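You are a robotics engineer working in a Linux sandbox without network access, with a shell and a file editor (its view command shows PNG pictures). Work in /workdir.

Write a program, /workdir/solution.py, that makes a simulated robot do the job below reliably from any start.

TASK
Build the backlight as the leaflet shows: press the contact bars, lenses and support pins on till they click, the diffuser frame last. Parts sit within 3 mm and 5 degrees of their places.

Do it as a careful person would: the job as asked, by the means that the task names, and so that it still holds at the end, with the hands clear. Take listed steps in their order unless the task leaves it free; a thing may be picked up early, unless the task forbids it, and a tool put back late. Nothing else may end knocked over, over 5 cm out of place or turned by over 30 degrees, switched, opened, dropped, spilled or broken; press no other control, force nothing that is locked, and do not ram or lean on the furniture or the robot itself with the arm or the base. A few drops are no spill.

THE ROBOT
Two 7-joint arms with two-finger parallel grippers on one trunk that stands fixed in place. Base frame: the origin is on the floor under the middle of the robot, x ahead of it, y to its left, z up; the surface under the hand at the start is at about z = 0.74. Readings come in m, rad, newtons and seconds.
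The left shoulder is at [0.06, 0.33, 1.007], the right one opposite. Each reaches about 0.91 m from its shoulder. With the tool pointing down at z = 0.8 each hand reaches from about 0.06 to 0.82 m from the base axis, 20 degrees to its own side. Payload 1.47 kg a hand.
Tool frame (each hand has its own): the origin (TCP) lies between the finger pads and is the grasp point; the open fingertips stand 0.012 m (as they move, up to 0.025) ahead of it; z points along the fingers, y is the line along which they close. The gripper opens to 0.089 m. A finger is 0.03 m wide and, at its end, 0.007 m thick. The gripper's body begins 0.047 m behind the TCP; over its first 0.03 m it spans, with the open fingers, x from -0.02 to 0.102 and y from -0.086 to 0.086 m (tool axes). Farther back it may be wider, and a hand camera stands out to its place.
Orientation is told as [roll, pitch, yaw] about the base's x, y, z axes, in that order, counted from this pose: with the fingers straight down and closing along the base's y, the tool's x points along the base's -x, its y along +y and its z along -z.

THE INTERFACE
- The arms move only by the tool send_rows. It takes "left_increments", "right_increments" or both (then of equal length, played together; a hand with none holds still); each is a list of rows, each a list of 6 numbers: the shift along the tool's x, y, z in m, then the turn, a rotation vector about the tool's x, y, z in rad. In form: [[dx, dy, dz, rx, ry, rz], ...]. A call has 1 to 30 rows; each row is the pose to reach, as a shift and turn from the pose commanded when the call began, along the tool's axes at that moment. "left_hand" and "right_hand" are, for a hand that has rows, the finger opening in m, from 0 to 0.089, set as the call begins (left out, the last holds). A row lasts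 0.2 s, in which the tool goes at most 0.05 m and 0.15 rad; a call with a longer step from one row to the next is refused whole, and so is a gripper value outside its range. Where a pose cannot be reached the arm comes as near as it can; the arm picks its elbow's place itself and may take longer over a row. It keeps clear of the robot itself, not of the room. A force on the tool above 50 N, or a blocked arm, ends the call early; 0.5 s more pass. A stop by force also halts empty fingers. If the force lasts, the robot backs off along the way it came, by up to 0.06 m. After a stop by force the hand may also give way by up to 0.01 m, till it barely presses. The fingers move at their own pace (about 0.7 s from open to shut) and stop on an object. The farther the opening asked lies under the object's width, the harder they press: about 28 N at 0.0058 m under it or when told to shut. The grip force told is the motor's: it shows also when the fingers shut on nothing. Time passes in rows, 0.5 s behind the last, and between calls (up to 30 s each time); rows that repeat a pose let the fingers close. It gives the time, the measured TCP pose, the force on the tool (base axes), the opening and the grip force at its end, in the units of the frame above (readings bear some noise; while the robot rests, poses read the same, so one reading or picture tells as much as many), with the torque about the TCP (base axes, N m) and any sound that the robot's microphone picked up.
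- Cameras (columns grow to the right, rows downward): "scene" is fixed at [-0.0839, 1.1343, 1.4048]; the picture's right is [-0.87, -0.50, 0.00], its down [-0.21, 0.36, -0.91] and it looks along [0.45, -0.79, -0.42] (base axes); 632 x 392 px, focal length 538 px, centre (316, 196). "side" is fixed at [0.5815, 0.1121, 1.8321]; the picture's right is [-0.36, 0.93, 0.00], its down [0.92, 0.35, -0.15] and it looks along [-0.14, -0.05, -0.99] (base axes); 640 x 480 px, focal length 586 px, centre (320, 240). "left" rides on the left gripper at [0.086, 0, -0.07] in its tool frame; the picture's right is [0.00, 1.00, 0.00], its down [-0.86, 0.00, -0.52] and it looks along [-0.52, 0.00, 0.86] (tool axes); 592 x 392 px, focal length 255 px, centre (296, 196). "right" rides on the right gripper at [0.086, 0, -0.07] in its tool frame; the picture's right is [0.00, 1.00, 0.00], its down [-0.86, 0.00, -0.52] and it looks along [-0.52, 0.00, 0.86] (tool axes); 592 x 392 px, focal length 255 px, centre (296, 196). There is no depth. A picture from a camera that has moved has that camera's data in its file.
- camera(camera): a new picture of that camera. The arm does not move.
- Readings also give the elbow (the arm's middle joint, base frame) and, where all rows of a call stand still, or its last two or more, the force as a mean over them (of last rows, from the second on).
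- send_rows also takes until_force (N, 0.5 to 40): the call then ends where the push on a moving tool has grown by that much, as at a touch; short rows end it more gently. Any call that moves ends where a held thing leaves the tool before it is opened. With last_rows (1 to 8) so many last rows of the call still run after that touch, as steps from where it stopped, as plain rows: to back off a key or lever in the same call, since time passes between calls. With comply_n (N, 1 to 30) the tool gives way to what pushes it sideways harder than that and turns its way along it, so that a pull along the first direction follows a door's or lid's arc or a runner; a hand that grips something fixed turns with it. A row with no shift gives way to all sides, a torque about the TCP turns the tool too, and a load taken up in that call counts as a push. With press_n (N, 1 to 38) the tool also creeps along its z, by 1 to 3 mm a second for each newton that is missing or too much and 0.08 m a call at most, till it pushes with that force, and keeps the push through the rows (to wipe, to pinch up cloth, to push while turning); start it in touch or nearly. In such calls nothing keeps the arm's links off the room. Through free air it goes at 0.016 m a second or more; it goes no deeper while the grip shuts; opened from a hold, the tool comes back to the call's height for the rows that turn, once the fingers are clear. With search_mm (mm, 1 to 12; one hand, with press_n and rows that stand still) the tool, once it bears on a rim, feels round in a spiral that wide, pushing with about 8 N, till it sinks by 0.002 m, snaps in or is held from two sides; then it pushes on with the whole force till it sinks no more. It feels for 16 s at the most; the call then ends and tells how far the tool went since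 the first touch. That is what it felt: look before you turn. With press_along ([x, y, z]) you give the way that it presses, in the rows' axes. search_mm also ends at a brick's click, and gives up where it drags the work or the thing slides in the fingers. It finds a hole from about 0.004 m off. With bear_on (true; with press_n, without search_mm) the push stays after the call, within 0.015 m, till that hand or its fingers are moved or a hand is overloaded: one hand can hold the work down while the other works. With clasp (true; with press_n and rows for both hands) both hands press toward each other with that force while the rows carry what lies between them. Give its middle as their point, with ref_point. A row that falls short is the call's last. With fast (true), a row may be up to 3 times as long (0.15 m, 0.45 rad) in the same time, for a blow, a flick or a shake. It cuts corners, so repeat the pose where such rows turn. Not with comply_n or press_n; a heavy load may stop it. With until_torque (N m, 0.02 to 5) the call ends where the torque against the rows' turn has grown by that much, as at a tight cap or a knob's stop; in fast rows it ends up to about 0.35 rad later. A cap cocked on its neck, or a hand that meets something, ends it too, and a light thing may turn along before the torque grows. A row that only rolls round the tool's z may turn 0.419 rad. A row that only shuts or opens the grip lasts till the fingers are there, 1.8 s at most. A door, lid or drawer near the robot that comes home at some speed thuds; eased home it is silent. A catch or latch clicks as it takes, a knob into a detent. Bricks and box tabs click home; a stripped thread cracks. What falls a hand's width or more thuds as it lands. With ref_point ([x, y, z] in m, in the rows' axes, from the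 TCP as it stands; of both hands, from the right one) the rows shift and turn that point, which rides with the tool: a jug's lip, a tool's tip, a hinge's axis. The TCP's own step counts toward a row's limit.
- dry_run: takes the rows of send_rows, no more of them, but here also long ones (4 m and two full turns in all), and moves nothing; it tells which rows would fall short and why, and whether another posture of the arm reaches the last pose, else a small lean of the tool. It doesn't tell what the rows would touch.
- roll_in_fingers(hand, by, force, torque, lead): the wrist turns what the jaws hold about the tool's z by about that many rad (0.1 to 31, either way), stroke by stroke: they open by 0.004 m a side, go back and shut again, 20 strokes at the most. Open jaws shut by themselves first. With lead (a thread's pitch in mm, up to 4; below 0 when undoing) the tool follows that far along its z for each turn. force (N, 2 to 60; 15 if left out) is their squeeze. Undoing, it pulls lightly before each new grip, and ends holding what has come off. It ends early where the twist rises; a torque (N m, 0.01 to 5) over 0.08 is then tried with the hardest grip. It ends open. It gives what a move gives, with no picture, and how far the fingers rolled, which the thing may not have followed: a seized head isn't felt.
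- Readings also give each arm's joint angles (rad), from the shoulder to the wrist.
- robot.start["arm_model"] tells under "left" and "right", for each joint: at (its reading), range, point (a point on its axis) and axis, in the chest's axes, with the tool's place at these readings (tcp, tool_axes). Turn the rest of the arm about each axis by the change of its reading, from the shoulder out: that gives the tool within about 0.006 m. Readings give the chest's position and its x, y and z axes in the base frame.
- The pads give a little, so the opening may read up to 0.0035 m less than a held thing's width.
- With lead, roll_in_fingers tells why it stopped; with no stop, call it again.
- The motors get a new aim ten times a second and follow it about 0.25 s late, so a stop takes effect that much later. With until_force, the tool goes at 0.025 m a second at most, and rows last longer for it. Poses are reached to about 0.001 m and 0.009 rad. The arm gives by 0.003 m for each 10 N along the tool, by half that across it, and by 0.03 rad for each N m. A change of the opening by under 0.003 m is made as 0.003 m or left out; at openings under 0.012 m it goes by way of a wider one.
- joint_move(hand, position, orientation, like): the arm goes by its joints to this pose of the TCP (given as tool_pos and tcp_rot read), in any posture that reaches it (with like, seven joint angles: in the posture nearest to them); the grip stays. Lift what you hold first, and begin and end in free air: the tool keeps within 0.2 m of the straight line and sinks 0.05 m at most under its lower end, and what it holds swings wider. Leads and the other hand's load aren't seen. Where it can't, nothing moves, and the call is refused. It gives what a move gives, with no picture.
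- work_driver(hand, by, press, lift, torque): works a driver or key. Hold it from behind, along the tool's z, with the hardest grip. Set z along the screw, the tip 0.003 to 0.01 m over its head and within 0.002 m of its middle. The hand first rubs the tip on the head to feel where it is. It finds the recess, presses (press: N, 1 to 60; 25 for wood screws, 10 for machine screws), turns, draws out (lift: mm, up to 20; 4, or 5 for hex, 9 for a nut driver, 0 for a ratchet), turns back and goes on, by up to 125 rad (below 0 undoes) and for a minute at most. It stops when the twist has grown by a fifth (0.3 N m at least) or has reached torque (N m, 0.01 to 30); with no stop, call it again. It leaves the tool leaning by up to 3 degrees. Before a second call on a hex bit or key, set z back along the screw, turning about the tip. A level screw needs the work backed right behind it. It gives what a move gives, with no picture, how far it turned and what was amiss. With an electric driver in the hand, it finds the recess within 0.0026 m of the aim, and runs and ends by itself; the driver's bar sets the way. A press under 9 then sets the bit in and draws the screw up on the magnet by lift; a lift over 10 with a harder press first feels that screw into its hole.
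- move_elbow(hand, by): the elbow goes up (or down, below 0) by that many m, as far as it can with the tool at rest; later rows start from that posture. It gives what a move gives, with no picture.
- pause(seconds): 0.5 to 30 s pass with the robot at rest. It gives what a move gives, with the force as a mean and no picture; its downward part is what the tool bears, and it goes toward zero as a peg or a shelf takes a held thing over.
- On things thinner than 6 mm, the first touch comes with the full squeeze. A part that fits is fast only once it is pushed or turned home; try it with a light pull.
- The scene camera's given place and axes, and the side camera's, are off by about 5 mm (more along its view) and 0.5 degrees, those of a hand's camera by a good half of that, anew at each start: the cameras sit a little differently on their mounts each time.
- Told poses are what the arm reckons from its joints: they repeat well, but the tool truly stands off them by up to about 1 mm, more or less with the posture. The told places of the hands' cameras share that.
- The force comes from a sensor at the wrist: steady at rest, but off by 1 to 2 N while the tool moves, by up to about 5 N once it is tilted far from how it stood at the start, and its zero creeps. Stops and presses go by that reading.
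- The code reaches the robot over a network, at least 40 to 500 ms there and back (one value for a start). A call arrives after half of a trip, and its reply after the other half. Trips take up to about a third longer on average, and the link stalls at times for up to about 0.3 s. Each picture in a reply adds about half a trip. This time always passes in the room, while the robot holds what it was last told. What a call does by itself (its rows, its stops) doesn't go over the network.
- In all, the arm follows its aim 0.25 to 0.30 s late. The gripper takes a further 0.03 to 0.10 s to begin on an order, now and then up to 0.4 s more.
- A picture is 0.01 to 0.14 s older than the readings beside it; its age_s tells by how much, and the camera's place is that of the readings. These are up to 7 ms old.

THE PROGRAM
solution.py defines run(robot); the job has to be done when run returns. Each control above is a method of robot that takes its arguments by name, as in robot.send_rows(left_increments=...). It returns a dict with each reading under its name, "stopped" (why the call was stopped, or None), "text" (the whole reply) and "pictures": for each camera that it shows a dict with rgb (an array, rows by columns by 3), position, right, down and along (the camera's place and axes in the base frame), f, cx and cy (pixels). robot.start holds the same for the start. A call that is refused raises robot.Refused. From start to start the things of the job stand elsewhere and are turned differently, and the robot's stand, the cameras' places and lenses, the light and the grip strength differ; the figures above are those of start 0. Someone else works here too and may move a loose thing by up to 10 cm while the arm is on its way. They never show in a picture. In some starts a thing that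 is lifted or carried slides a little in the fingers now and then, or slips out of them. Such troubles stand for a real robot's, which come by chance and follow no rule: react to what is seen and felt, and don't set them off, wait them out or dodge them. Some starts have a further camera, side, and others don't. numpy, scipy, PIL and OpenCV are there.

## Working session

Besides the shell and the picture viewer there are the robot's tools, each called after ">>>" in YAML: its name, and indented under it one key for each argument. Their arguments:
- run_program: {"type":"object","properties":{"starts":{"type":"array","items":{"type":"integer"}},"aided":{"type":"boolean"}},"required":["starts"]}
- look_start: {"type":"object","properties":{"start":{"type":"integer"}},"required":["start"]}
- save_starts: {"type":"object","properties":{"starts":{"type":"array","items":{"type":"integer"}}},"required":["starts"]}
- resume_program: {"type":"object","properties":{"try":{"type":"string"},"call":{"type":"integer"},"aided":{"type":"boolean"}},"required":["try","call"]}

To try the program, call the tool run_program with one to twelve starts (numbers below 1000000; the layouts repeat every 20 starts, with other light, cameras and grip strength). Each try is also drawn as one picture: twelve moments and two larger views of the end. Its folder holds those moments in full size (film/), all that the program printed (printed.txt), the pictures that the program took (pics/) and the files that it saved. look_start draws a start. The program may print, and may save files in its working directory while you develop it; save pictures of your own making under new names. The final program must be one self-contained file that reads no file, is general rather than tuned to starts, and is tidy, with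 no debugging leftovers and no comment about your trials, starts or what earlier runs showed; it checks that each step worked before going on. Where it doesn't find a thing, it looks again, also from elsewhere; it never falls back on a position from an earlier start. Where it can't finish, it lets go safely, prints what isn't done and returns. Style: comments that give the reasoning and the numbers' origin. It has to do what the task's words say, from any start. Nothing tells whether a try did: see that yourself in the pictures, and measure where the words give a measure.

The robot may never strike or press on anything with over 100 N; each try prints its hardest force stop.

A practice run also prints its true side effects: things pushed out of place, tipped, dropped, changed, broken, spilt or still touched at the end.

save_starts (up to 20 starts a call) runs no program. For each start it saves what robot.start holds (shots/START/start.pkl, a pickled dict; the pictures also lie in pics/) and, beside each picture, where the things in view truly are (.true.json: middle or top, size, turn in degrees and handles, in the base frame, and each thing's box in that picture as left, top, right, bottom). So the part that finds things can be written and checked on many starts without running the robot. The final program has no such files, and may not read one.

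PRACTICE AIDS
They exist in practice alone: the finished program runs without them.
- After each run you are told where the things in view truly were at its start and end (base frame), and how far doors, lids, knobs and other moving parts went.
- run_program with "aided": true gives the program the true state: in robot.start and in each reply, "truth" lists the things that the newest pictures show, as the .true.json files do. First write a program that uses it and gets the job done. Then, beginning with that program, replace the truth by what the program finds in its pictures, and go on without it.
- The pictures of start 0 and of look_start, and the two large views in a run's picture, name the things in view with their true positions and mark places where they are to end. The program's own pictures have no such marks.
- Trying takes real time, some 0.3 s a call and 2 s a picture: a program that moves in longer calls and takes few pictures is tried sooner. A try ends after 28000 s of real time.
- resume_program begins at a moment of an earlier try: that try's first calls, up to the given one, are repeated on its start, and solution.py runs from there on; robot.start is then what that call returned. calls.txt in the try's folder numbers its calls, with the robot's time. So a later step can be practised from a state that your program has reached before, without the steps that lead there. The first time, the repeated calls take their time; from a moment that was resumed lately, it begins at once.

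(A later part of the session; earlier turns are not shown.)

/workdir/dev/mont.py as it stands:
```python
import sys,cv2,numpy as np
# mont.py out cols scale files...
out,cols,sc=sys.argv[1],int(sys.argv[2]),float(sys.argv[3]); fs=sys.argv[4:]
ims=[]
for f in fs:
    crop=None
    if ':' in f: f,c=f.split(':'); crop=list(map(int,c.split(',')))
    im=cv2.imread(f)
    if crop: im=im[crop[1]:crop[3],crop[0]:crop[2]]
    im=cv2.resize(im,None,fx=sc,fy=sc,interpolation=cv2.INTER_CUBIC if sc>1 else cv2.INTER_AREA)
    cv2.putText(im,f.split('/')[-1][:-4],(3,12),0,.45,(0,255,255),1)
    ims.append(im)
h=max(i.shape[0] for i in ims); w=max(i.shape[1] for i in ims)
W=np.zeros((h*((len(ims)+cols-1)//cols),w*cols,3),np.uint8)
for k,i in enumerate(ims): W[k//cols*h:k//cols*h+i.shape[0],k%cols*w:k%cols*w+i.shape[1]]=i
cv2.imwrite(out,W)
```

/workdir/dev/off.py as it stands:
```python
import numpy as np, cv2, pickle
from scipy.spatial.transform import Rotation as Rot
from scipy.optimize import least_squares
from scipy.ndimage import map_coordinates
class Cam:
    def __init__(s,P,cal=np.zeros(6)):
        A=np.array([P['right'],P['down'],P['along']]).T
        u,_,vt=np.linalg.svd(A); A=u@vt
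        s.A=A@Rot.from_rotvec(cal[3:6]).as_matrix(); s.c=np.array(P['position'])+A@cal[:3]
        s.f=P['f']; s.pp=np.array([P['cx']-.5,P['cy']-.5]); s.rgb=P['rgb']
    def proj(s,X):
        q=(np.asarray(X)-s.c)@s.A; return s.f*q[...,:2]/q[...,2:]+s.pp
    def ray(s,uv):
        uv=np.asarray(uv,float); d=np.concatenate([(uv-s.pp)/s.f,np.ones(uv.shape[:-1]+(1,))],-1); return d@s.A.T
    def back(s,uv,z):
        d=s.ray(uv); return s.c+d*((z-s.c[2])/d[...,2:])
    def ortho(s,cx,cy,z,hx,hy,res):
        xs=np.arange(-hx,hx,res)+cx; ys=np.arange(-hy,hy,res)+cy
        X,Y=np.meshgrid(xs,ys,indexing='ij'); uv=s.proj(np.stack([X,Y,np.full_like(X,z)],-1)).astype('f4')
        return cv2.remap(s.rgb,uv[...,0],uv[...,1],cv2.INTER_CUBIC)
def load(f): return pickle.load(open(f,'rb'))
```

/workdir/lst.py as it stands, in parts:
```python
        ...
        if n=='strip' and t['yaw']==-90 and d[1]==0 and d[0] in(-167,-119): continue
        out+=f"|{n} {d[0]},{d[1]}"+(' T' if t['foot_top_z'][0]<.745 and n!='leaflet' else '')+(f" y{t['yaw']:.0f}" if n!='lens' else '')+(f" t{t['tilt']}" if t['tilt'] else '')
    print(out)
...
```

```bash
cd /workdir; cat runs/004*/printed.txt
```

```text
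start [ 5.501e+02 -2.000e-01  8.503e+02] [0.0, 0.002, 0.0] [1.262, 0.712, -0.857, 1.644, 0.6, 1.07, -2.915] [0.1639, -0.1349, 1.2061]
x [ 5.501e+02 -2.000e-01  8.502e+02] [0.0, 0.002, 0.0] [1.262, 0.712, -0.857, 1.644, 0.6, 1.07, -2.915] [0.1639, -0.1349, 1.2061]
x [ 5.501e+02 -2.000e-01  8.503e+02] [0.0, 0.002, 0.0] [1.262, 0.712, -0.857, 1.644, 0.6, 1.07, -2.915] [0.1639, -0.1349, 1.2061]
x [ 5.501e+02 -2.000e-01  8.503e+02] [0.0, 0.002, 0.0] [1.262, 0.712, -0.857, 1.644, 0.6, 1.07, -2.915] [0.1639, -0.1349, 1.2061]
x [ 5.501e+02 -2.000e-01  8.502e+02] [0.0, 0.002, 0.0] [1.262, 0.712, -0.857, 1.644, 0.6, 1.07, -2.915] [0.1639, -0.1349, 1.2061]
x [ 5.489e+02 -4.000e-01  8.500e+02] [0.0, 0.002, 0.0] [1.265, 0.71, -0.857, 1.648, 0.599, 1.066, -2.913] [0.1631, -0.1351, 1.2068]
x [ 5.490e+02 -3.000e-01  8.502e+02] [0.0, 0.002, 0.0] [1.265, 0.71, -0.857, 1.648, 0.599, 1.068, -2.913] [0.1631, -0.1351, 1.2068]
x [ 5.489e+02 -3.000e-01  8.501e+02] [0.0, 0.002, 0.0] [1.265, 0.71, -0.857, 1.648, 0.599, 1.068, -2.913] [0.1631, -0.1351, 1.2068]
x [ 5.489e+02 -3.000e-01  8.502e+02] [0.0, 0.002, 0.0] [1.265, 0.71, -0.857, 1.648, 0.599, 1.066, -2.913] [0.1631, -0.1351, 1.2068]
x [ 5.489e+02 -3.000e-01  8.502e+02] [0.0, 0.002, 0.0] [1.265, 0.71, -0.857, 1.648, 0.599, 1.068, -2.913] [0.1631, -0.1351, 1.2068]
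x [ 5.489e+02 -3.000e-01  8.502e+02] [0.0, 0.002, 0.0] [1.265, 0.71, -0.857, 1.648, 0.599, 1.068, -2.913] [0.1631, -0.1351, 1.2068]
y [5.480e+02 5.000e-01 8.501e+02] [0.0, 0.002, 0.0] [1.269, 0.709, -0.857, 1.651, 0.599, 1.066, -2.911] [0.162, -0.135, 1.207]
y [5.480e+02 5.000e-01 8.502e+02] [0.0, 0.002, 0.0] [1.269, 0.709, -0.857, 1.651, 0.599, 1.066, -2.911] [0.162, -0.135, 1.207]
y [5.480e+02 6.000e-01 8.502e+02] [0.0, 0.002, 0.0] [1.269, 0.709, -0.857, 1.651, 0.599, 1.066, -2.911] [0.162, -0.135, 1.207]
y [5.480e+02 6.000e-01 8.501e+02] [0.0, 0.002, 0.0] [1.269, 0.709, -0.857, 1.651, 0.599, 1.066, -2.911] [0.162, -0.135, 1.207]
y [5.480e+02 6.000e-01 8.501e+02] [0.0, 0.002, 0.0] [1.269, 0.709, -0.857, 1.651, 0.599, 1.066, -2.911] [0.162, -0.135, 1.207]
y [5.480e+02 6.000e-01 8.501e+02] [0.0, 0.002, 0.0] [1.269, 0.709, -0.857, 1.651, 0.599, 1.066, -2.911] [0.162, -0.135, 1.207]
y [548.9   1.6 850.1] [0.0, 0.002, 0.0] [1.265, 0.712, -0.855, 1.642, 0.599, 1.068, -2.909] [0.1633, -0.1338, 1.2058]
y [548.9   1.5 850.2] [0.0, 0.002, 0.0] [1.265, 0.712, -0.855, 1.644, 0.599, 1.068, -2.909] [0.1629, -0.1349, 1.2059]
y [548.9   1.5 850.1] [0.0, 0.002, 0.0] [1.265, 0.712, -0.855, 1.644, 0.599, 1.068, -2.909] [0.1631, -0.1341, 1.206]
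y [548.9   1.5 850.1] [0.0, 0.002, 0.0] [1.265, 0.712, -0.855, 1.644, 0.599, 1.068, -2.909] [0.1631, -0.1341, 1.206]
z [548.8   1.5 850.1] [0.0, 0.002, 0.0] [1.265, 0.712, -0.855, 1.644, 0.599, 1.068, -2.909] [0.1631, -0.1341, 1.206]
z [548.8   1.6 848.9] [0.0, 0.002, 0.0] [1.264, 0.714, -0.853, 1.644, 0.6, 1.066, -2.909] [0.1631, -0.1341, 1.206]
z [548.8   1.6 849. ] [0.0, 0.002, 0.0] [1.265, 0.712, -0.853, 1.644, 0.6, 1.066, -2.909] [0.1631, -0.1341, 1.206]
z [548.8   1.6 849. ] [0.0, 0.002, 0.0] [1.265, 0.714, -0.853, 1.644, 0.6, 1.066, -2.909] [0.1631, -0.1341, 1.206]
z [548.8   1.6 849. ] [0.0, 0.002, 0.0] [1.265, 0.714, -0.853, 1.644, 0.6, 1.066, -2.909] [0.1631, -0.1341, 1.206]
z [548.8   1.6 849. ] [0.0, 0.002, 0.0] [1.265, 0.714, -0.853, 1.644, 0.6, 1.066, -2.909] [0.1631, -0.1341, 1.206]
z [548.8   1.5 847.9] [0.0, 0.002, 0.0] [1.264, 0.714, -0.852, 1.646, 0.6, 1.065, -2.911] [0.164, -0.1339, 1.2058]
z [548.8   1.5 848. ] [0.0, 0.002, 0.0] [1.264, 0.714, -0.852, 1.646, 0.6, 1.065, -2.911] [0.164, -0.1339, 1.2058]
z [548.8   1.5 848. ] [0.0, 0.002, 0.0] [1.264, 0.714, -0.852, 1.646, 0.6, 1.065, -2.911] [0.164, -0.1339, 1.2058]
z [548.8   1.5 848. ] [0.0, 0.002, 0.0] [1.264, 0.714, -0.852, 1.646, 0.6, 1.065, -2.911] [0.164, -0.1339, 1.2058]
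rz [548.8   1.5 848. ] [0.0, 0.002, 0.0] [1.264, 0.714, -0.852, 1.646, 0.6, 1.065, -2.911] [0.164, -0.1339, 1.2058]
rz [548.8   1.5 848. ] [0.0, 0.002, 0.0] [1.264, 0.714, -0.852, 1.646, 0.6, 1.065, -2.911] [0.164, -0.1339, 1.2058]
rz [548.8   1.6 848.1] [0.0, 0.002, -0.009] [1.265, 0.714, -0.853, 1.646, 0.602, 1.065, -2.902] [0.1631, -0.1342, 1.206]
rz [548.8   1.5 848. ] [0.0, 0.002, -0.009] [1.264, 0.714, -0.853, 1.646, 0.602, 1.065, -2.902] [0.1631, -0.1342, 1.206]
rz [548.8   1.5 848. ] [0.0, 0.002, -0.009] [1.264, 0.714, -0.853, 1.646, 0.602, 1.065, -2.902] [0.1631, -0.1342, 1.206]
rz [548.8   1.5 848. ] [0.0, 0.002, -0.009] [1.264, 0.714, -0.853, 1.646, 0.602, 1.065, -2.902] [0.1631, -0.1342, 1.206]
rz [548.8   1.5 848. ] [0.0, 0.002, -0.009] [1.264, 0.714, -0.853, 1.646, 0.602, 1.065, -2.902] [0.1631, -0.1342, 1.206]
rz [548.8   1.5 848.1] [0.0, 0.002, -0.018] [1.265, 0.716, -0.853, 1.644, 0.602, 1.065, -2.894] [0.1631, -0.1342, 1.206]
rz [548.8   1.5 848. ] [0.0, 0.002, -0.018] [1.265, 0.716, -0.853, 1.646, 0.602, 1.065, -2.894] [0.1631, -0.1342, 1.206]
rz [548.8   1.5 848. ] [0.0, 0.002, -0.018] [1.265, 0.716, -0.853, 1.646, 0.602, 1.065, -2.894] [0.1631, -0.1342, 1.206]
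updown x [548.3   1.5 847.9] [0.0, 0.002, -0.018] [1.262, 0.71, -0.846, 1.648, 0.595, 1.061, -2.89] [0.1639, -0.1351, 1.207]
updown x [548.3   1.8 847.9] [0.0, 0.002, -0.019] [1.257, 0.707, -0.84, 1.648, 0.59, 1.058, -2.887] [0.164, -0.136, 1.2069]
updown x [547.9   1.7 847.8] [0.0, 0.002, -0.017] [1.267, 0.714, -0.853, 1.648, 0.6, 1.063, -2.894] [0.1629, -0.134, 1.206]
updown x [547.9   1.4 847.9] [0.0, 0.002, -0.017] [1.262, 0.709, -0.846, 1.649, 0.593, 1.059, -2.89] [0.1629, -0.1348, 1.2071]
updown x [547.8   1.4 847.6] [0.0, 0.002, -0.019] [1.258, 0.705, -0.838, 1.651, 0.588, 1.056, -2.885] [0.1641, -0.1361, 1.2069]
updown x [547.8   2.2 848.1] [0.0, 0.002, -0.017] [1.271, 0.716, -0.859, 1.648, 0.606, 1.065, -2.894] [0.162, -0.1331, 1.206]
updown x [547.    2.  847.5] [0.0, 0.002, -0.017] [1.267, 0.712, -0.85, 1.651, 0.599, 1.061, -2.89] [0.163, -0.134, 1.2061]
updown x [547.    1.1 847.8] [0.0, 0.002, -0.017] [1.264, 0.705, -0.845, 1.655, 0.592, 1.058, -2.889] [0.1631, -0.136, 1.208]
updown x [547.    1.1 847.8] [0.0, 0.002, -0.019] [1.276, 0.716, -0.864, 1.653, 0.609, 1.065, -2.897] [0.1621, -0.133, 1.2061]
updown x [546.2   1.7 847.4] [0.0, 0.002, -0.017] [1.272, 0.71, -0.855, 1.656, 0.602, 1.059, -2.894] [0.1619, -0.1339, 1.207]
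updown x [546.1   1.5 848.2] [0.0, 0.002, -0.017] [1.269, 0.705, -0.848, 1.658, 0.593, 1.058, -2.889] [0.162, -0.1349, 1.2081]
updown x [546.5   1.5 848.2] [0.0, 0.002, -0.017] [1.264, 0.702, -0.841, 1.656, 0.588, 1.056, -2.885] [0.1631, -0.1358, 1.208]
```

```bash
cd /workdir
cat > dev/base.py <<'E'
import numpy as np, cv2, pickle, time
from scipy.spatial.transform import Rotation as Rot
R0=np.diag([-1.,1.,-1.])
def ori(roll=0,pitch=0,yaw=0): return Rot.from_euler('xyz',[roll,pitch,yaw]).as_matrix()@R0
class Bot:
    def __init__(s,robot):
        s.r=robot; s.last=dict(robot.start); s.cmd={h:s.pose(h) for h in('left','right')}
    def upd(s,rep):
        for k,v in rep.items(): s.last[k]=v
        return rep
    def pose(s,h): return np.array(s.last[h+'_tool_pos']),ori(*s.last[h+'_tcp_rot'])
    def show(s,h,tag,rep=None):
        l=s.last; x=''
        if rep: x=' | '.join(t for t in rep['text'].split('\n') if not t.startswith(('t:','left_','right_','chest','left joints','right joints')))
        print(tag,l['t'],np.round(np.array(l[h+'_tool_pos'])*1000,1).tolist(),l[h+'_tcp_rot'],'F',l[h+'_force'],'M',l[h+'_moment'],'w',l[h+'_grip_width'],l[h+'_grip_force'],x)
    def move(s,h,p,R=None,step=0.04,rstep=0.13,grip=None,**kw):
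        p0,Rc=s.cmd[h]; p=np.array(p,float)
        if R is None: R=Rc
        d=Rc.T@(p-p0); w=Rot.from_matrix(Rc.T@R).as_rotvec()
        n=int(max(1,np.ceil(np.linalg.norm(d)/step),np.ceil(np.linalg.norm(w)/rstep)))
        if n>30:
            rep=s.move(h,p0+Rc@d/2,Rc@Rot.from_rotvec(w/2).as_matrix(),step,rstep,grip,**kw)
            if rep['stopped']: return rep
            return s.move(h,p,R,step,rstep,grip,**kw)
        rows=[list(map(float,np.r_[d,w]*(i+1)/n)) for i in range(n)]
        a={h+'_increments':rows}
        if grip is not None: a[h+'_hand']=grip
        rep=s.upd(s.r.send_rows(**a,**kw))
        pm,Rm=s.pose(h)
        if rep['stopped']:
            u=(p-p0)/max(1e-9,np.linalg.norm(p-p0)); s.cmd[h]=(p0+u*(u@(pm-p0)),R)
        elif np.linalg.norm(pm-p)>.004: s.show(h,'SHORT',rep); s.cmd[h]=(pm,Rm)
        else: s.cmd[h]=(p,R)
        return rep
    def rel(s,h,d,**kw): return s.move(h,s.cmd[h][0]+d,**kw)
    def still(s,h,n=1,**kw):
        rep=s.upd(s.r.send_rows(**{h+'_increments':[[0.]*6]*n},**kw)); s.cmd[h]=(s.pose(h)[0],s.cmd[h][1]); return rep
    def grip(s,h,w,n=1):
        return s.upd(s.r.send_rows(**{h+'_increments':[[0.]*6]*n,h+'_hand':w}))
    def pic(s,c,name=None):
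        rep=s.upd(s.r.camera(camera=c)); P=rep['pictures'][c]
        if name:
            pickle.dump(dict(P,truth=rep.get('truth'),state={k:v for k,v in s.last.items() if k not in('pictures','truth','arm_model')}),open(name+'.pkl','wb'))
            cv2.imwrite(name+'.png',P['rgb'][:,:,::-1])
        return P
    def cam_at(s,h,target,dist,R,**kw):
        a=R@np.array([-0.517,0,0.856]); c=np.array(target)-dist*a
        return s.move(h,c-R@np.array([.086,0,-.07]),R,**kw)
def T(st,name): 
    return [t for t in st['truth'] if name in t['name']]
E
cat dev/base.py > solution.py; cat >> solution.py <<'E'
def run(robot):
    b=Bot(robot); st=robot.start
    pan=np.array(T(st,'pan')[0]['centre'][:2])
    b.move('left',[.3,.5,1.0],ori())
    def pick(h,xy,z,R,op,w,tag):
        b.move(h,[*xy,.84],R,grip=op); b.move(h,[*xy,z+.02]); b.pic(h,tag+'a')
        b.show(h,tag+' down',b.move(h,[*xy,z],step=.005,until_force=5))
        b.show(h,tag+' grip',b.grip(h,w,3)); b.move(h,[*xy,.84]); b.show(h,' lifted')
    def put(h,xy,z,R,op,tag,press=None):
        b.move(h,[*xy,.84],R); b.move(h,[*xy,z+.018]); b.pic(h,tag+'b'); b.show(h,' hover')
        b.show(h,tag+' touch',b.move(h,[*xy,z-.002],step=.001,until_force=4))
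        for F in press or []:
            rep=b.still(h,8,press_n=F); b.show(h,f' press {F}',rep)
            if 'click' in rep['text']: break
        b.pic(h,tag+'c')
        b.grip(h,op,3); b.move(h,[*xy,.84]); b.pic(h,tag+'d')
        print('   ',[(t['name'],t['centre'],t['foot_top_z'],t['yaw'],t['tilt']) for t in b.last['truth'] if np.linalg.norm(np.array(t['centre'][:2])-xy)<.012])
    Y=ori(0,0,-np.pi/2)
    b.move('right',[.40,-.095,.9],Y)
    for i,(a,c) in enumerate(((-.119,.033),(-.167,-.033))):
        pick('right',pan+[a,0],.759-.002+.025,Y,.03,.010,f's{i}')
        put('right',pan+[c,0],.756-.002+.025,Y,.026,f's{i}',[6])
    b.move('right',[.35,-.35,.95],ori())
    b.move('left',[.35,.2,.9],ori())
    for i,(a,c) in enumerate(((.25,-.083),(.32,.083))):
        pick('left',pan+[-.143,a],.752+.025,ori(),.03,.008,f'b{i}')
        put('left',pan+[0,c],.7596+.025,ori(),.024,f'b{i}',[6,12,18,24,30])
    b.move('left',[.3,.5,1.0],ori())
    for i,(a,c) in enumerate((([0,-.2],[.033,.048]),([0,-.255],[.033,0]))):
        pick('right',pan+a,.7512+.025,ori(),.03,.010,f'l{i}')
        put('right',pan+c,.7588+.025,ori(),.026,f'l{i}',[6,12,18,24,30])
    pick('right',pan+[-.07,-.215],.752+.025,ori(),.024,.006,f'p0')
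    put('right',pan+[0,.024],.762+.025,ori(),.022,f'p0',[6,12,18,24,30])
    b.move('right',[.35,-.35,.95],ori())
    Y=ori(0,0,np.pi/2)
    b.move('left',[.40,.2,.9],Y)
    xy=pan+[.01-.069,.288]
    b.move('left',[*xy,.81],Y,grip=.024); b.pic('left','f0')
    b.show('left','frame touch',b.move('left',[*xy,.78],step=.001,until_force=3))
    b.rel('left',[0,0,.0006]); b.show('left','grip',b.grip('left',0.002,3))
    b.rel('left',[0,0,.01],step=.002); b.show('left','lift');b.pic('left','f1');print(T(b.last,'frame'))
    b.rel('left',[0,0,.03],step=.005); b.show('left','lift',b.upd(robot.pause(seconds=2)));b.pic('left','f2');print(T(b.last,'frame')); b.pic('scene','f3')
E
```

```text
(no output)
```

>>> run_program:
  starts: [3]
  aided: true

```text
start 3: the program ran to its end; ended at 261 s after 144 calls; force stops 0; side effects: bl frame is still touched; picture: runs/005_start3/film.png
truly, at the start (base frame, m): led strip middle [0.306, -0.095, 0.761], turned -90.0 degrees; led strip middle [0.354, -0.095, 0.761], turned -90.0 degrees; led lens middle [0.473, -0.295, 0.754], turned -90.0 degrees; led lens middle [0.473, -0.35, 0.754], turned -90.0 degrees; led lens middle [0.563, -0.351, 0.754], turned 89.0 degrees; led lens middle [0.317, -0.316, 0.754], turned 131.0 degrees; led lens middle [0.563, -0.469, 0.754], turned -27.0 degrees; led lens middle [0.528, -0.405, 0.754], turned -90.0 degrees; support pin middle [0.403, -0.31, 0.759], turned -90.0 degrees; contact bar middle [0.33, 0.225, 0.755], turned -90.0 degrees; support pin middle [0.434, -0.338, 0.757], turned 39.0 degrees; contact bar middle [0.33, 0.155, 0.755], turned -90.0 degrees; diffuser frame middle [0.483, 0.193, 0.761], turned -90.0 degrees; backlight pan middle [0.473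, -0.095, 0.764], turned -90.0 degrees; backlight work board middle [0.428, -0.075, 0.766], turned -90.0 degrees; backlight leaflet middle [0.737, -0.059, 0.873], turned -84.0 degrees
truly, at the end (base frame, m): led strip middle [0.441, -0.094, 0.762], turned -90.0 degrees; led strip middle [0.507, -0.094, 0.762], turned -90.0 degrees; led lens middle [0.508, -0.046, 0.767], turned -89.0 degrees; led lens middle [0.507, -0.094, 0.766], turned -90.0 degrees; led lens middle [0.564, -0.351, 0.754], turned 89.0 degrees; led lens middle [0.318, -0.316, 0.754], turned 131.0 degrees; led lens middle [0.564, -0.469, 0.754], turned -27.0 degrees; led lens middle [0.529, -0.405, 0.754], turned -90.0 degrees; support pin middle [0.474, -0.071, 0.77], turned -113.0 degrees; contact bar middle [0.474, -0.012, 0.767], turned -90.0 degrees; support pin middle [0.436, -0.341, 0.757], turned -64.0 degrees; contact bar middle [0.474, -0.178, 0.767], turned -90.0 degrees; diffuser frame middle [0.484, 0.193, 0.801], turned -90.0 degrees; backlight work board middle [0.429, -0.075, 0.766], turned -90.0 degrees; backlight pan middle [0.474, -0.095, 0.764], turned -90.0 degrees; backlight leaflet middle [0.737, -0.059, 0.873], turned -84.0 degrees
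 0), ('led lens', [0.507, -0.094, 0.766], [0.762, 0.771], -90.0, 0)]
p0 down 205.5 [403.9, -309.9, 778.1] [-0.005, 0.004, 0.005] F [-0.7, 0.2, 0.1] M [-0.02, -0.1, -0.01] w 0.0229 0.2 
p0 grip 207.2 [403.8, -309.8, 778.2] [-0.005, 0.002, 0.005] F [-0.7, 0.2, 0.3] M [-0.03, -0.08, 0.0] w 0.0139 20.0 
 lifted 208.4 [403.8, -308.9, 840.7] [-0.005, 0.002, 0.005] F [-0.2, -0.2, -0.1] M [0.03, -0.03, 0.0] w 0.0139 20.4 
 hover 211.9 [472.1, -70.2, 804.7] [-0.005, 0.002, 0.005] F [-0.6, -0.1, 0.1] M [0.02, -0.1, 0.0] w 0.0139 20.0 
p0 touch 216.3 [472.9, -69.9, 793.0] [-0.005, 0.002, 0.005] F [-0.7, -0.3, 0.7] M [0.0, -0.11, 0.0] w 0.0139 20.4 stopped in row 16 (right hand): the force on the tool changed by as much as was asked; the commanded pose now lies on the row's line, as far along as the tool got
 press 6 218.9 [473.0, -69.6, 793.0] [-0.003, -0.002, 0.005] F [-1.1, 0.1, 5.8] M [-0.01, -0.12, 0.0] w 0.0139 21.3 
 press 12 221.3 [473.1, -69.4, 792.8] [-0.005, -0.002, 0.005] F [-3.3, -1.8, 12.7] M [-0.1, -0.05, 0.0] w 0.0139 21.1 
 press 18 223.8 [473.5, -68.8, 791.4] [-0.007, -0.002, 0.005] F [-4.7, -3.3, 16.8] M [-0.15, -0.02, -0.02] w 0.0145 20.9 
 press 24 226.2 [474.5, -69.2, 785.1] [-0.005, -0.002, 0.005] F [-5.4, -5.0, 23.4] M [-0.23, 0.06, -0.04] w 0.0136 19.9 
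 press 30 228.6 [474.6, -69.1, 785.0] [-0.007, -0.001, 0.005] F [-7.7, -6.7, 30.2] M [-0.33, 0.13, -0.07] w 0.0136 19.0 
SHORT 232.5 [470.6, -72.6, 826.2] [0.0, 0.007, 0.004] F [-0.1, -0.4, 0.0] M [0.04, -0.03, -0.01] w 0.022 0.1 
    [('support pin', [0.474, -0.071, 0.77], [0.761, 0.779], -113.0, 0)]
frame touch 248.5 [414.7, 193.3, 785.3] [-0.002, -0.005, 1.567] F [0.4, 0.4, 1.0] M [-0.01, -0.04, 0.01] w 0.0241 0.1 stopped in row 14 (left hand): the force on the tool changed by as much as was asked; the commanded pose now lies on the row's line, as far along as the tool got
grip 251.7 [414.1, 193.2, 785.5] [-0.002, -0.005, 1.567] F [0.1, 0.3, 0.0] M [0.08, 0.0, 0.03] w 0.0081 16.6 
lift 253.8 [414.1, 193.0, 795.5] [0.002, -0.005, 1.567] F [-0.2, 0.1, -1.6] M [-0.02, 0.08, 0.01] w 0.0081 16.7 
[{'name': 'diffuser frame', 'centre': [0.484, 0.193, 0.771], 'size': [0.248, 0.148, 0.022], 'yaw': -90.0, 'tilt': 1, 'foot_top_z': [0.759, 0.782]}]
lift 259.3 [414.1, 193.2, 825.7] [0.002, -0.005, 1.567] F [0.1, 0.0, -1.6] M [-0.01, 0.13, 0.0] w 0.0081 16.7 
[{'name': 'diffuser frame', 'centre': [0.484, 0.193, 0.801], 'size': [0.248, 0.148, 0.022], 'yaw': -90.0, 'tilt': 1, 'foot_top_z': [0.789, 0.812]}]
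```

```bash
cd /workdir; cat runs/005*/printed.txt | sed 's/stopped in row \([0-9]*\) .*/STOP \1/'
```

```text
s0 down 11.2 [354.2, -94.7, 782.0] [0.002, -0.002, -1.571] F [-0.4, 0.0, 0.2] M [0.02, -0.05, 0.0] w 0.0299 0.1 
s0 grip 12.8 [354.1, -94.8, 782.1] [0.002, -0.001, -1.571] F [-0.5, -0.1, 0.2] M [0.03, -0.08, 0.0] w 0.018 20.9 
 lifted 14.0 [354.6, -95.5, 840.5] [0.003, 0.0, -1.571] F [-0.5, -0.1, 0.3] M [0.02, -0.09, -0.01] w 0.018 20.9 
 hover 16.9 [506.0, -95.3, 796.8] [0.002, -0.002, -1.569] F [-0.5, -0.1, 0.0] M [0.01, -0.07, 0.0] w 0.018 20.9 
s0 touch 21.6 [506.9, -95.6, 782.9] [0.002, 0.0, -1.571] F [-0.4, -0.1, 0.3] M [0.0, -0.08, -0.01] w 0.018 21.0 STOP 17
 press 6 24.1 [506.9, -95.0, 783.1] [0.003, 0.0, -1.571] F [-1.1, -1.0, 5.7] M [-0.04, -0.03, -0.01] w 0.018 20.4 
    [('led strip', [0.506, -0.094, 0.762], [0.76, 0.764], -90.0, 0)]
s1 down 33.8 [305.2, -95.3, 779.3] [0.002, -0.002, -1.569] F [-0.5, 0.2, 0.2] M [-0.03, -0.08, -0.01] w 0.0299 0.0 
s1 grip 35.4 [305.3, -95.3, 779.5] [0.002, 0.0, -1.571] F [-0.6, 0.2, 0.3] M [-0.02, -0.08, -0.02] w 0.018 18.9 
 lifted 36.7 [305.7, -94.8, 837.3] [0.002, 0.0, -1.569] F [-0.3, -0.4, 0.1] M [0.05, -0.03, -0.01] w 0.018 18.5 
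 hover 39.6 [439.7, -95.7, 793.8] [0.002, -0.002, -1.571] F [-0.3, -0.1, 0.1] M [0.01, -0.05, -0.01] w 0.018 18.6 
s1 touch 44.3 [439.5, -95.0, 780.6] [0.002, 0.0, -1.571] F [0.2, 0.3, 0.9] M [0.02, -0.05, 0.02] w 0.018 18.9 STOP 17
 press 6 46.7 [439.8, -95.0, 780.5] [0.004, 0.0, -1.571] F [-0.4, -0.6, 5.1] M [-0.28, -0.01, -0.12] w 0.018 18.7 
    [('led strip', [0.439, -0.094, 0.762], [0.76, 0.764], -90.0, 0)]
b0 down 61.8 [330.7, 155.2, 776.2] [0.002, 0.0, 0.0] F [0.0, 0.3, -0.1] M [-0.03, 0.01, 0.0] w 0.0296 0.0 
b0 grip 63.5 [330.7, 155.0, 776.1] [0.002, 0.0, 0.0] F [-0.1, 0.2, 0.0] M [-0.03, 0.0, 0.0] w 0.0159 21.0 
 lifted 64.8 [330.4, 154.5, 838.7] [0.002, -0.002, 0.002] F [0.6, 0.1, 0.1] M [-0.02, 0.07, 0.0] w 0.0159 21.1 
 hover 69.5 [473.6, -178.8, 802.0] [0.002, 0.0, 0.002] F [0.3, 0.1, -0.4] M [-0.02, 0.04, 0.01] w 0.0159 20.7 
b0 touch 74.1 [473.5, -178.0, 788.9] [0.002, 0.0, 0.002] F [0.1, 0.8, 0.4] M [0.0, 0.02, 0.01] w 0.0159 20.7 STOP 16
 press 6 76.6 [473.7, -178.1, 788.7] [0.0, 0.0, 0.0] F [-1.9, 2.9, 6.1] M [0.05, 0.08, 0.0] w 0.0159 21.0 
 press 12 79.0 [473.8, -178.2, 788.6] [0.0, -0.002, 0.0] F [-3.3, 5.3, 11.9] M [0.1, 0.13, -0.04] w 0.0159 20.8 
 press 18 81.4 [474.3, -178.5, 787.3] [0.0, -0.002, 0.002] F [-6.6, 8.4, 18.5] M [0.21, 0.18, 0.03] w 0.0159 21.3 heard: snap
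 press 24 83.9 [474.3, -178.6, 787.3] [0.002, -0.002, 0.002] F [-9.3, 11.4, 24.8] M [0.31, 0.27, 0.03] w 0.0159 21.2 
 press 30 86.3 [475.7, -178.8, 783.1] [-0.002, -0.007, 0.004] F [-8.2, 11.6, 26.5] M [0.27, 0.16, 0.01] w 0.0159 20.5 
SHORT 91.5 [470.4, -177.4, 821.0] [-0.002, 0.002, 0.002] F [0.2, 0.2, 0.2] M [-0.03, 0.04, 0.0] w 0.0241 0.1 
    [('contact bar', [0.474, -0.179, 0.767], [0.762, 0.773], -90.0, 0)]
b1 down 98.5 [330.7, 225.6, 777.8] [0.003, 0.0, 0.0] F [0.3, 0.2, 0.3] M [-0.02, 0.05, 0.0] w 0.0299 0.0 
b1 grip 100.2 [330.6, 225.7, 777.8] [0.003, -0.002, 0.0] F [0.3, 0.3, 0.3] M [-0.03, 0.05, 0.01] w 0.0159 20.5 
 lifted 101.4 [330.6, 225.3, 841.1] [0.002, -0.002, 0.0] F [-0.1, 0.1, -0.1] M [-0.03, 0.0, 0.02] w 0.0159 20.9 
 hover 104.8 [472.8, -11.2, 802.5] [0.003, 0.0, 0.0] F [0.0, 0.1, 0.0] M [-0.01, 0.01, 0.02] w 0.0159 20.7 
b1 touch 109.3 [473.8, -12.2, 790.5] [0.003, 0.0, 0.0] F [0.3, 0.0, 0.6] M [-0.03, 0.02, 0.0] w 0.0159 20.1 STOP 16
 press 6 111.7 [474.0, -12.5, 790.5] [0.0, -0.003, 0.0] F [-0.6, 0.6, 7.1] M [-0.02, 0.06, -0.01] w 0.0159 20.8 
 press 12 114.1 [474.2, -12.8, 790.3] [0.0, -0.002, 0.0] F [-3.4, 2.3, 13.3] M [0.04, 0.13, 0.0] w 0.0159 20.2 
 press 18 116.5 [474.0, -12.6, 789.5] [0.0, 0.0, 0.0] F [-7.2, 3.9, 18.2] M [0.11, 0.18, 0.0] w 0.0159 20.2 heard: snap
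 press 24 118.9 [474.1, -12.7, 789.4] [0.0, 0.0, 0.0] F [-10.0, 5.7, 24.5] M [0.16, 0.23, 0.0] w 0.0159 20.5 
 press 30 121.4 [475.5, -12.7, 785.6] [-0.002, -0.003, 0.002] F [-8.0, 6.2, 27.3] M [0.14, 0.2, -0.03] w 0.0159 21.0 
SHORT 125.5 [470.4, -11.5, 825.7] [0.0, -0.002, 0.002] F [0.1, 0.0, 0.0] M [-0.02, 0.01, 0.0] w 0.0241 0.0 
    [('contact bar', [0.473, -0.013, 0.767], [0.762, 0.773], -90.0, 0)]
l0 down 135.6 [472.4, -295.5, 775.1] [0.0, -0.003, -0.002] F [-0.2, 0.2, 0.6] M [-0.02, -0.06, 0.0] w 0.0299 0.1 STOP 5
l0 grip 137.4 [472.2, -295.7, 775.4] [0.0, -0.003, -0.002] F [-0.5, -0.5, 1.3] M [0.0, -0.04, 0.0] w 0.018 20.4 
 lifted 138.6 [471.4, -295.6, 839.2] [0.0, -0.002, -0.003] F [-0.1, 0.0, -0.1] M [0.0, -0.03, -0.01] w 0.018 20.6 
 hover 142.0 [505.6, -47.3, 802.2] [0.0, -0.004, -0.002] F [-0.3, 0.2, -0.1] M [-0.04, -0.03, 0.0] w 0.018 20.3 
l0 touch 146.5 [506.5, -47.5, 788.2] [0.0, -0.004, -0.002] F [-0.3, -0.1, 0.2] M [0.01, -0.03, 0.0] w 0.018 20.2 STOP 17
 press 6 149.0 [506.4, -47.0, 788.0] [0.0, -0.005, -0.004] F [-0.7, -1.6, 6.0] M [-0.02, -0.04, 0.0] w 0.018 20.2 
 press 12 151.4 [506.5, -47.1, 787.8] [0.0, -0.007, -0.004] F [-2.6, -3.4, 11.9] M [-0.08, -0.01, -0.01] w 0.018 20.9 
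 press 18 153.8 [506.8, -46.9, 786.8] [-0.002, -0.007, -0.004] F [-5.2, -6.3, 18.3] M [-0.13, 0.04, -0.01] w 0.018 20.3 
 press 24 156.3 [506.9, -46.8, 786.8] [-0.004, -0.007, -0.003] F [-7.3, -8.2, 24.6] M [-0.17, 0.12, -0.02] w 0.018 19.7 
 press 30 158.7 [507.0, -46.8, 786.4] [-0.004, -0.007, -0.003] F [-9.0, -9.8, 28.7] M [-0.17, 0.16, -0.04] w 0.018 20.8 heard: snap
SHORT 163.7 [504.4, -47.6, 824.6] [-0.004, -0.002, -0.002] F [-0.4, 0.2, 0.0] M [-0.04, -0.06, 0.0] w 0.0261 0.1 
    [('led lens', [0.507, -0.046, 0.767], [0.763, 0.772], -89.0, 0)]
l1 down 171.7 [473.3, -349.9, 776.2] [0.005, 0.003, 0.0] F [-0.5, 0.1, 0.2] M [-0.02, -0.08, 0.0] w 0.0299 0.0 
l1 grip 173.3 [473.2, -349.9, 776.3] [0.005, 0.003, 0.0] F [-0.6, 0.1, 0.3] M [-0.02, -0.09, -0.01] w 0.018 19.1 
 lifted 174.6 [473.4, -349.8, 839.2] [0.005, 0.003, 0.0] F [-0.5, 0.3, -0.2] M [-0.04, -0.06, -0.02] w 0.018 24.7 
 hover 178.1 [505.8, -95.2, 802.5] [0.004, -0.002, 0.0] F [-0.5, 0.1, 0.1] M [-0.01, -0.08, -0.01] w 0.018 25.3 
l1 touch 183.0 [506.4, -95.0, 788.9] [0.004, -0.002, -0.002] F [-0.4, 0.0, 1.0] M [-0.02, -0.06, 0.0] w 0.018 25.1 STOP 18
 press 6 185.4 [506.9, -94.7, 788.7] [0.004, -0.002, -0.002] F [-2.7, -1.9, 7.1] M [-0.07, -0.01, 0.0] w 0.018 24.9 
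 press 12 187.8 [507.3, -94.5, 788.7] [0.004, -0.003, -0.002] F [-2.5, -2.7, 10.8] M [-0.1, 0.0, -0.01] w 0.018 24.9 
 press 18 190.2 [507.7, -94.4, 788.6] [0.002, -0.003, -0.002] F [-5.2, -5.0, 17.6] M [-0.16, 0.07, -0.01] w 0.018 25.1 
 press 24 192.7 [507.7, -94.7, 787.5] [0.0, -0.005, -0.001] F [-7.0, -6.7, 24.0] M [-0.24, 0.14, 0.0] w 0.018 25.1 heard: snap
 press 30 195.2 [507.9, -94.5, 787.5] [-0.002, -0.005, -0.001] F [-10.0, -9.0, 30.9] M [-0.29, 0.18, 0.0] w 0.018 25.1 
SHORT 199.5 [504.4, -96.5, 826.5] [0.007, -0.006, -0.004] F [-0.5, -0.2, 0.0] M [0.02, -0.08, -0.01] w 0.0261 0.1 
    [('led strip', [0.507, -0.094, 0.762], [0.76, 0.764], -90.0, 0), ('led lens', [0.507, -0.094, 0.766], [0.762, 0.771], -90.0, 0)]
p0 down 205.5 [403.9, -309.9, 778.1] [-0.005, 0.004, 0.005] F [-0.7, 0.2, 0.1] M [-0.02, -0.1, -0.01] w 0.0229 0.2 
p0 grip 207.2 [403.8, -309.8, 778.2] [-0.005, 0.002, 0.005] F [-0.7, 0.2, 0.3] M [-0.03, -0.08, 0.0] w 0.0139 20.0 
 lifted 208.4 [403.8, -308.9, 840.7] [-0.005, 0.002, 0.005] F [-0.2, -0.2, -0.1] M [0.03, -0.03, 0.0] w 0.0139 20.4 
 hover 211.9 [472.1, -70.2, 804.7] [-0.005, 0.002, 0.005] F [-0.6, -0.1, 0.1] M [0.02, -0.1, 0.0] w 0.0139 20.0 
p0 touch 216.3 [472.9, -69.9, 793.0] [-0.005, 0.002, 0.005] F [-0.7, -0.3, 0.7] M [0.0, -0.11, 0.0] w 0.0139 20.4 STOP 16
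 press 6 218.9 [473.0, -69.6, 793.0] [-0.003, -0.002, 0.005] F [-1.1, 0.1, 5.8] M [-0.01, -0.12, 0.0] w 0.0139 21.3 
 press 12 221.3 [473.1, -69.4, 792.8] [-0.005, -0.002, 0.005] F [-3.3, -1.8, 12.7] M [-0.1, -0.05, 0.0] w 0.0139 21.1 
 press 18 223.8 [473.5, -68.8, 791.4] [-0.007, -0.002, 0.005] F [-4.7, -3.3, 16.8] M [-0.15, -0.02, -0.02] w 0.0145 20.9 
 press 24 226.2 [474.5, -69.2, 785.1] [-0.005, -0.002, 0.005] F [-5.4, -5.0, 23.4] M [-0.23, 0.06, -0.04] w 0.0136 19.9 
 press 30 228.6 [474.6, -69.1, 785.0] [-0.007, -0.001, 0.005] F [-7.7, -6.7, 30.2] M [-0.33, 0.13, -0.07] w 0.0136 19.0 
SHORT 232.5 [470.6, -72.6, 826.2] [0.0, 0.007, 0.004] F [-0.1, -0.4, 0.0] M [0.04, -0.03, -0.01] w 0.022 0.1 
    [('support pin', [0.474, -0.071, 0.77], [0.761, 0.779], -113.0, 0)]
frame touch 248.5 [414.7, 193.3, 785.3] [-0.002, -0.005, 1.567] F [0.4, 0.4, 1.0] M [-0.01, -0.04, 0.01] w 0.0241 0.1 STOP 14
grip 251.7 [414.1, 193.2, 785.5] [-0.002, -0.005, 1.567] F [0.1, 0.3, 0.0] M [0.08, 0.0, 0.03] w 0.0081 16.6 
lift 253.8 [414.1, 193.0, 795.5] [0.002, -0.005, 1.567] F [-0.2, 0.1, -1.6] M [-0.02, 0.08, 0.01] w 0.0081 16.7 
[{'name': 'diffuser frame', 'centre': [0.484, 0.193, 0.771], 'size': [0.248, 0.148, 0.022], 'yaw': -90.0, 'tilt': 1, 'foot_top_z': [0.759, 0.782]}]
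lift 259.3 [414.1, 193.2, 825.7] [0.002, -0.005, 1.567] F [0.1, 0.0, -1.6] M [-0.01, 0.13, 0.0] w 0.0081 16.7 
[{'name': 'diffuser frame', 'centre': [0.484, 0.193, 0.801], 'size': [0.248, 0.148, 0.022], 'yaw': -90.0, 'tilt': 1, 'foot_top_z': [0.789, 0.812]}]
```

```bash
cd /workdir/runs/005_start3; python3 ../../dev/mont.py ../../pics/m2.png 3 1 s0a.png s1b.png s1d.png b0b.png b1d.png l0a.png l1b.png l1d.png p0b.png p0d.png f0.png f2.png
```

```text
(no output)
```

View /workdir/pics/m2.png

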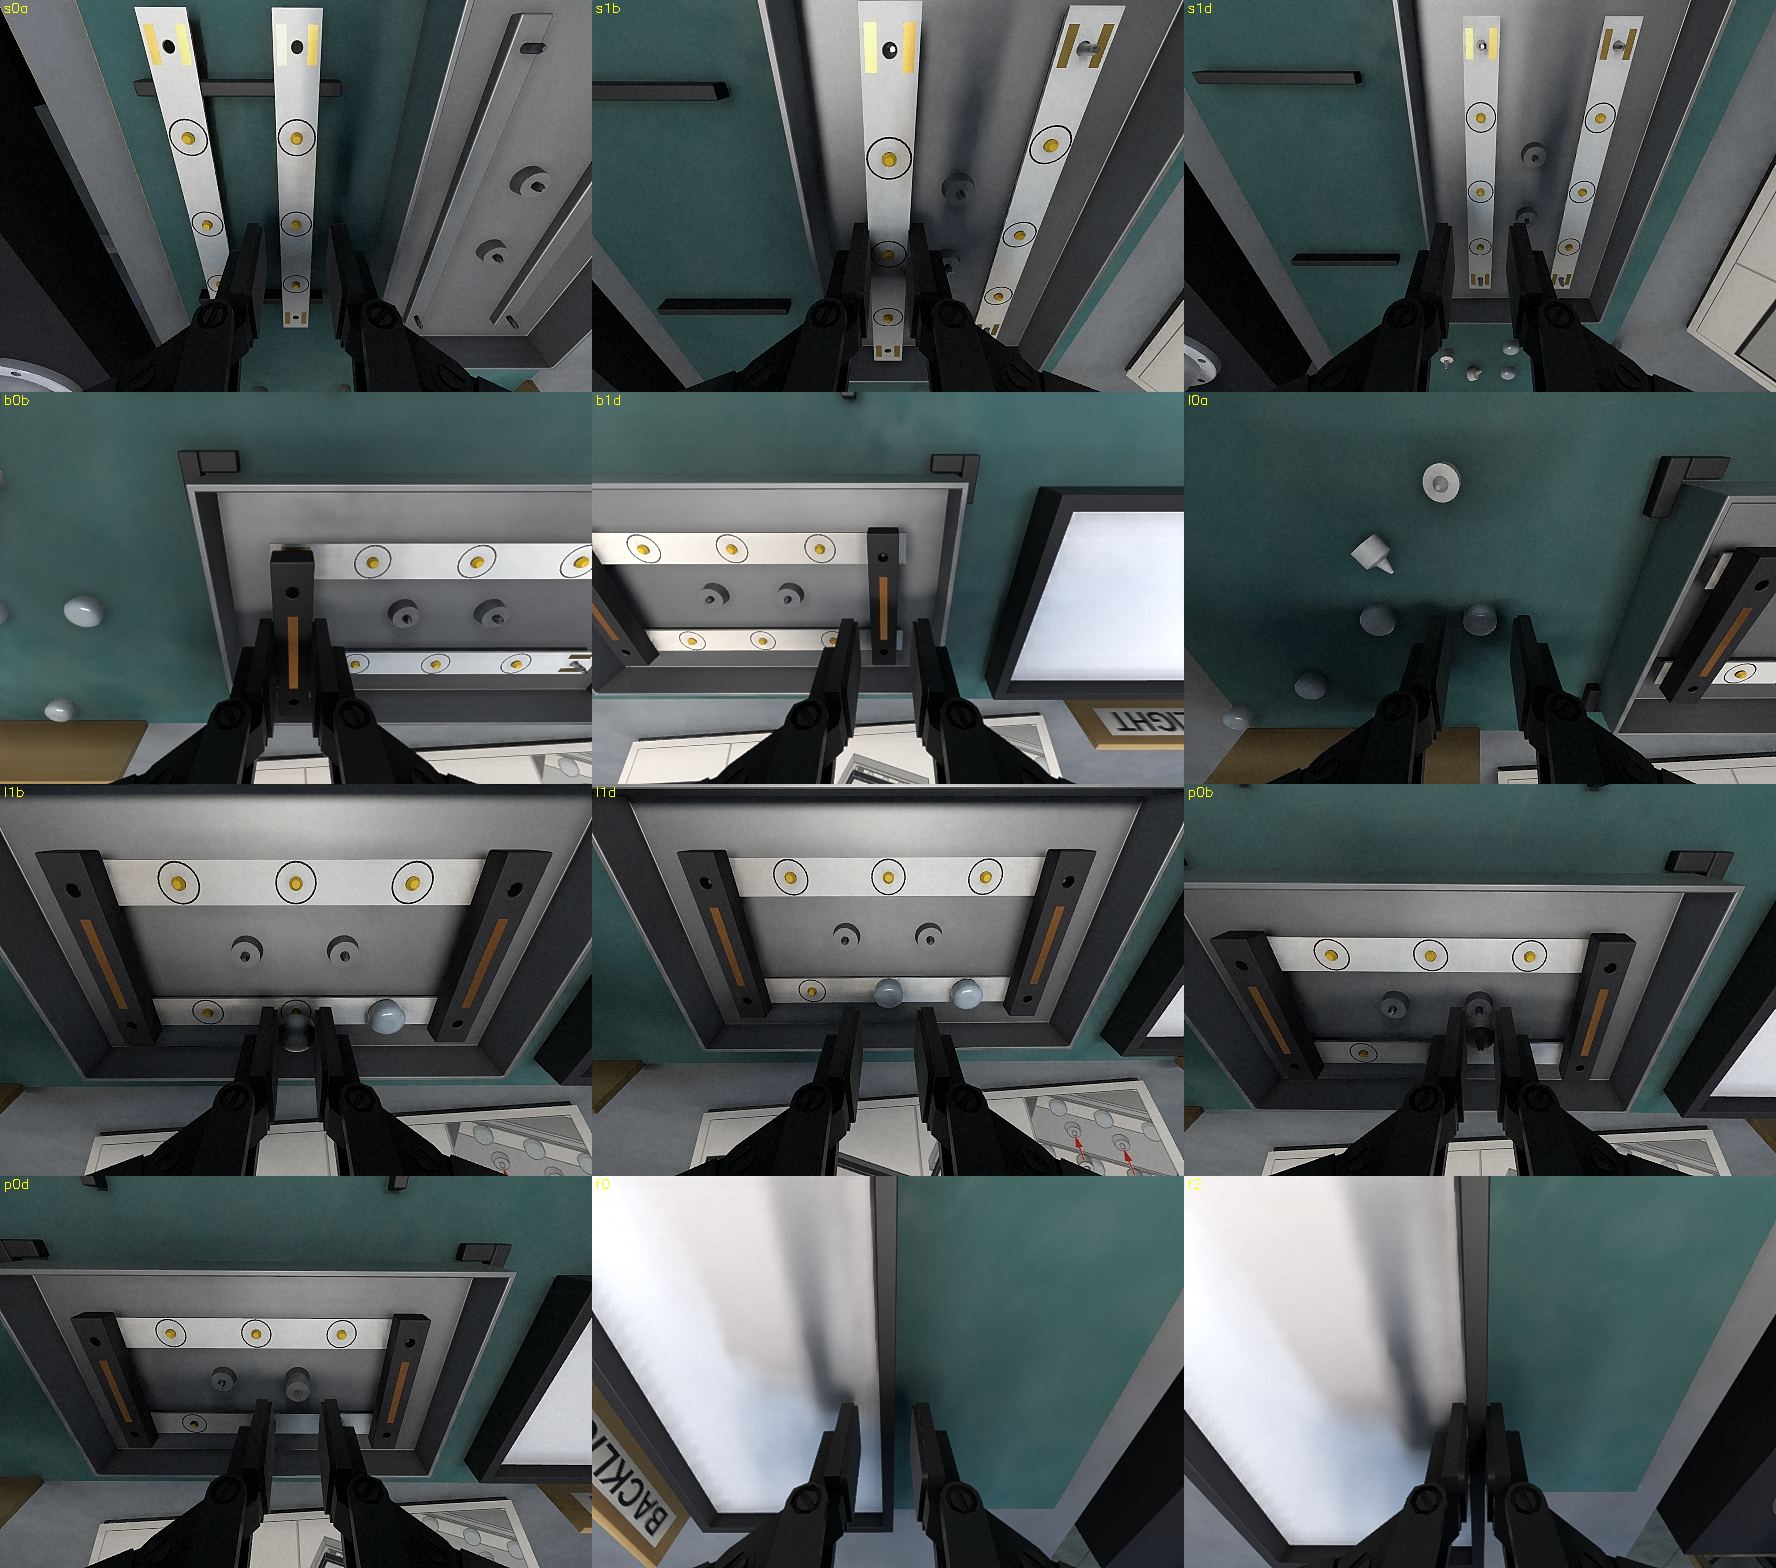

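```bash
cd /workdir/runs/005_start3; cat > ../../dev/zoom.py <<'E'
import sys,cv2,numpy as np
out,cols,sc=sys.argv[1],int(sys.argv[2]),float(sys.argv[3]); crop=list(map(int,sys.argv[4].split(','))); fs=sys.argv[5:]
ims=[]
for f in fs:
    im=cv2.imread(f)[crop[1]:crop[3],crop[0]:crop[2]].astype('f4')
    im=cv2.resize(im,None,fx=sc,fy=sc,interpolation=cv2.INTER_CUBIC)
    im=(np.clip(im/np.percentile(im,99.5),0,1)**.55*255).astype('uint8')
    cv2.putText(im,f.split('/')[-1][:-4],(3,12),0,.45,(0,255,255),1); ims.append(im)
h,w=ims[0].shape[:2]
W=np.zeros((h*((len(ims)+cols-1)//cols),w*cols,3),np.uint8)
for k,i in enumerate(ims): W[k//cols*h:k//cols*h+h,k%cols*w:k%cols*w+w]=i
cv2.imwrite(out,W)
E
python3 ../../dev/zoom.py ../../pics/m.png 4 4 246,190,346,290 l0a.png l0b.png l1b.png l1c.png p0a.png p0b.png p0c.png p0d.png
```

```text
(no output)
```

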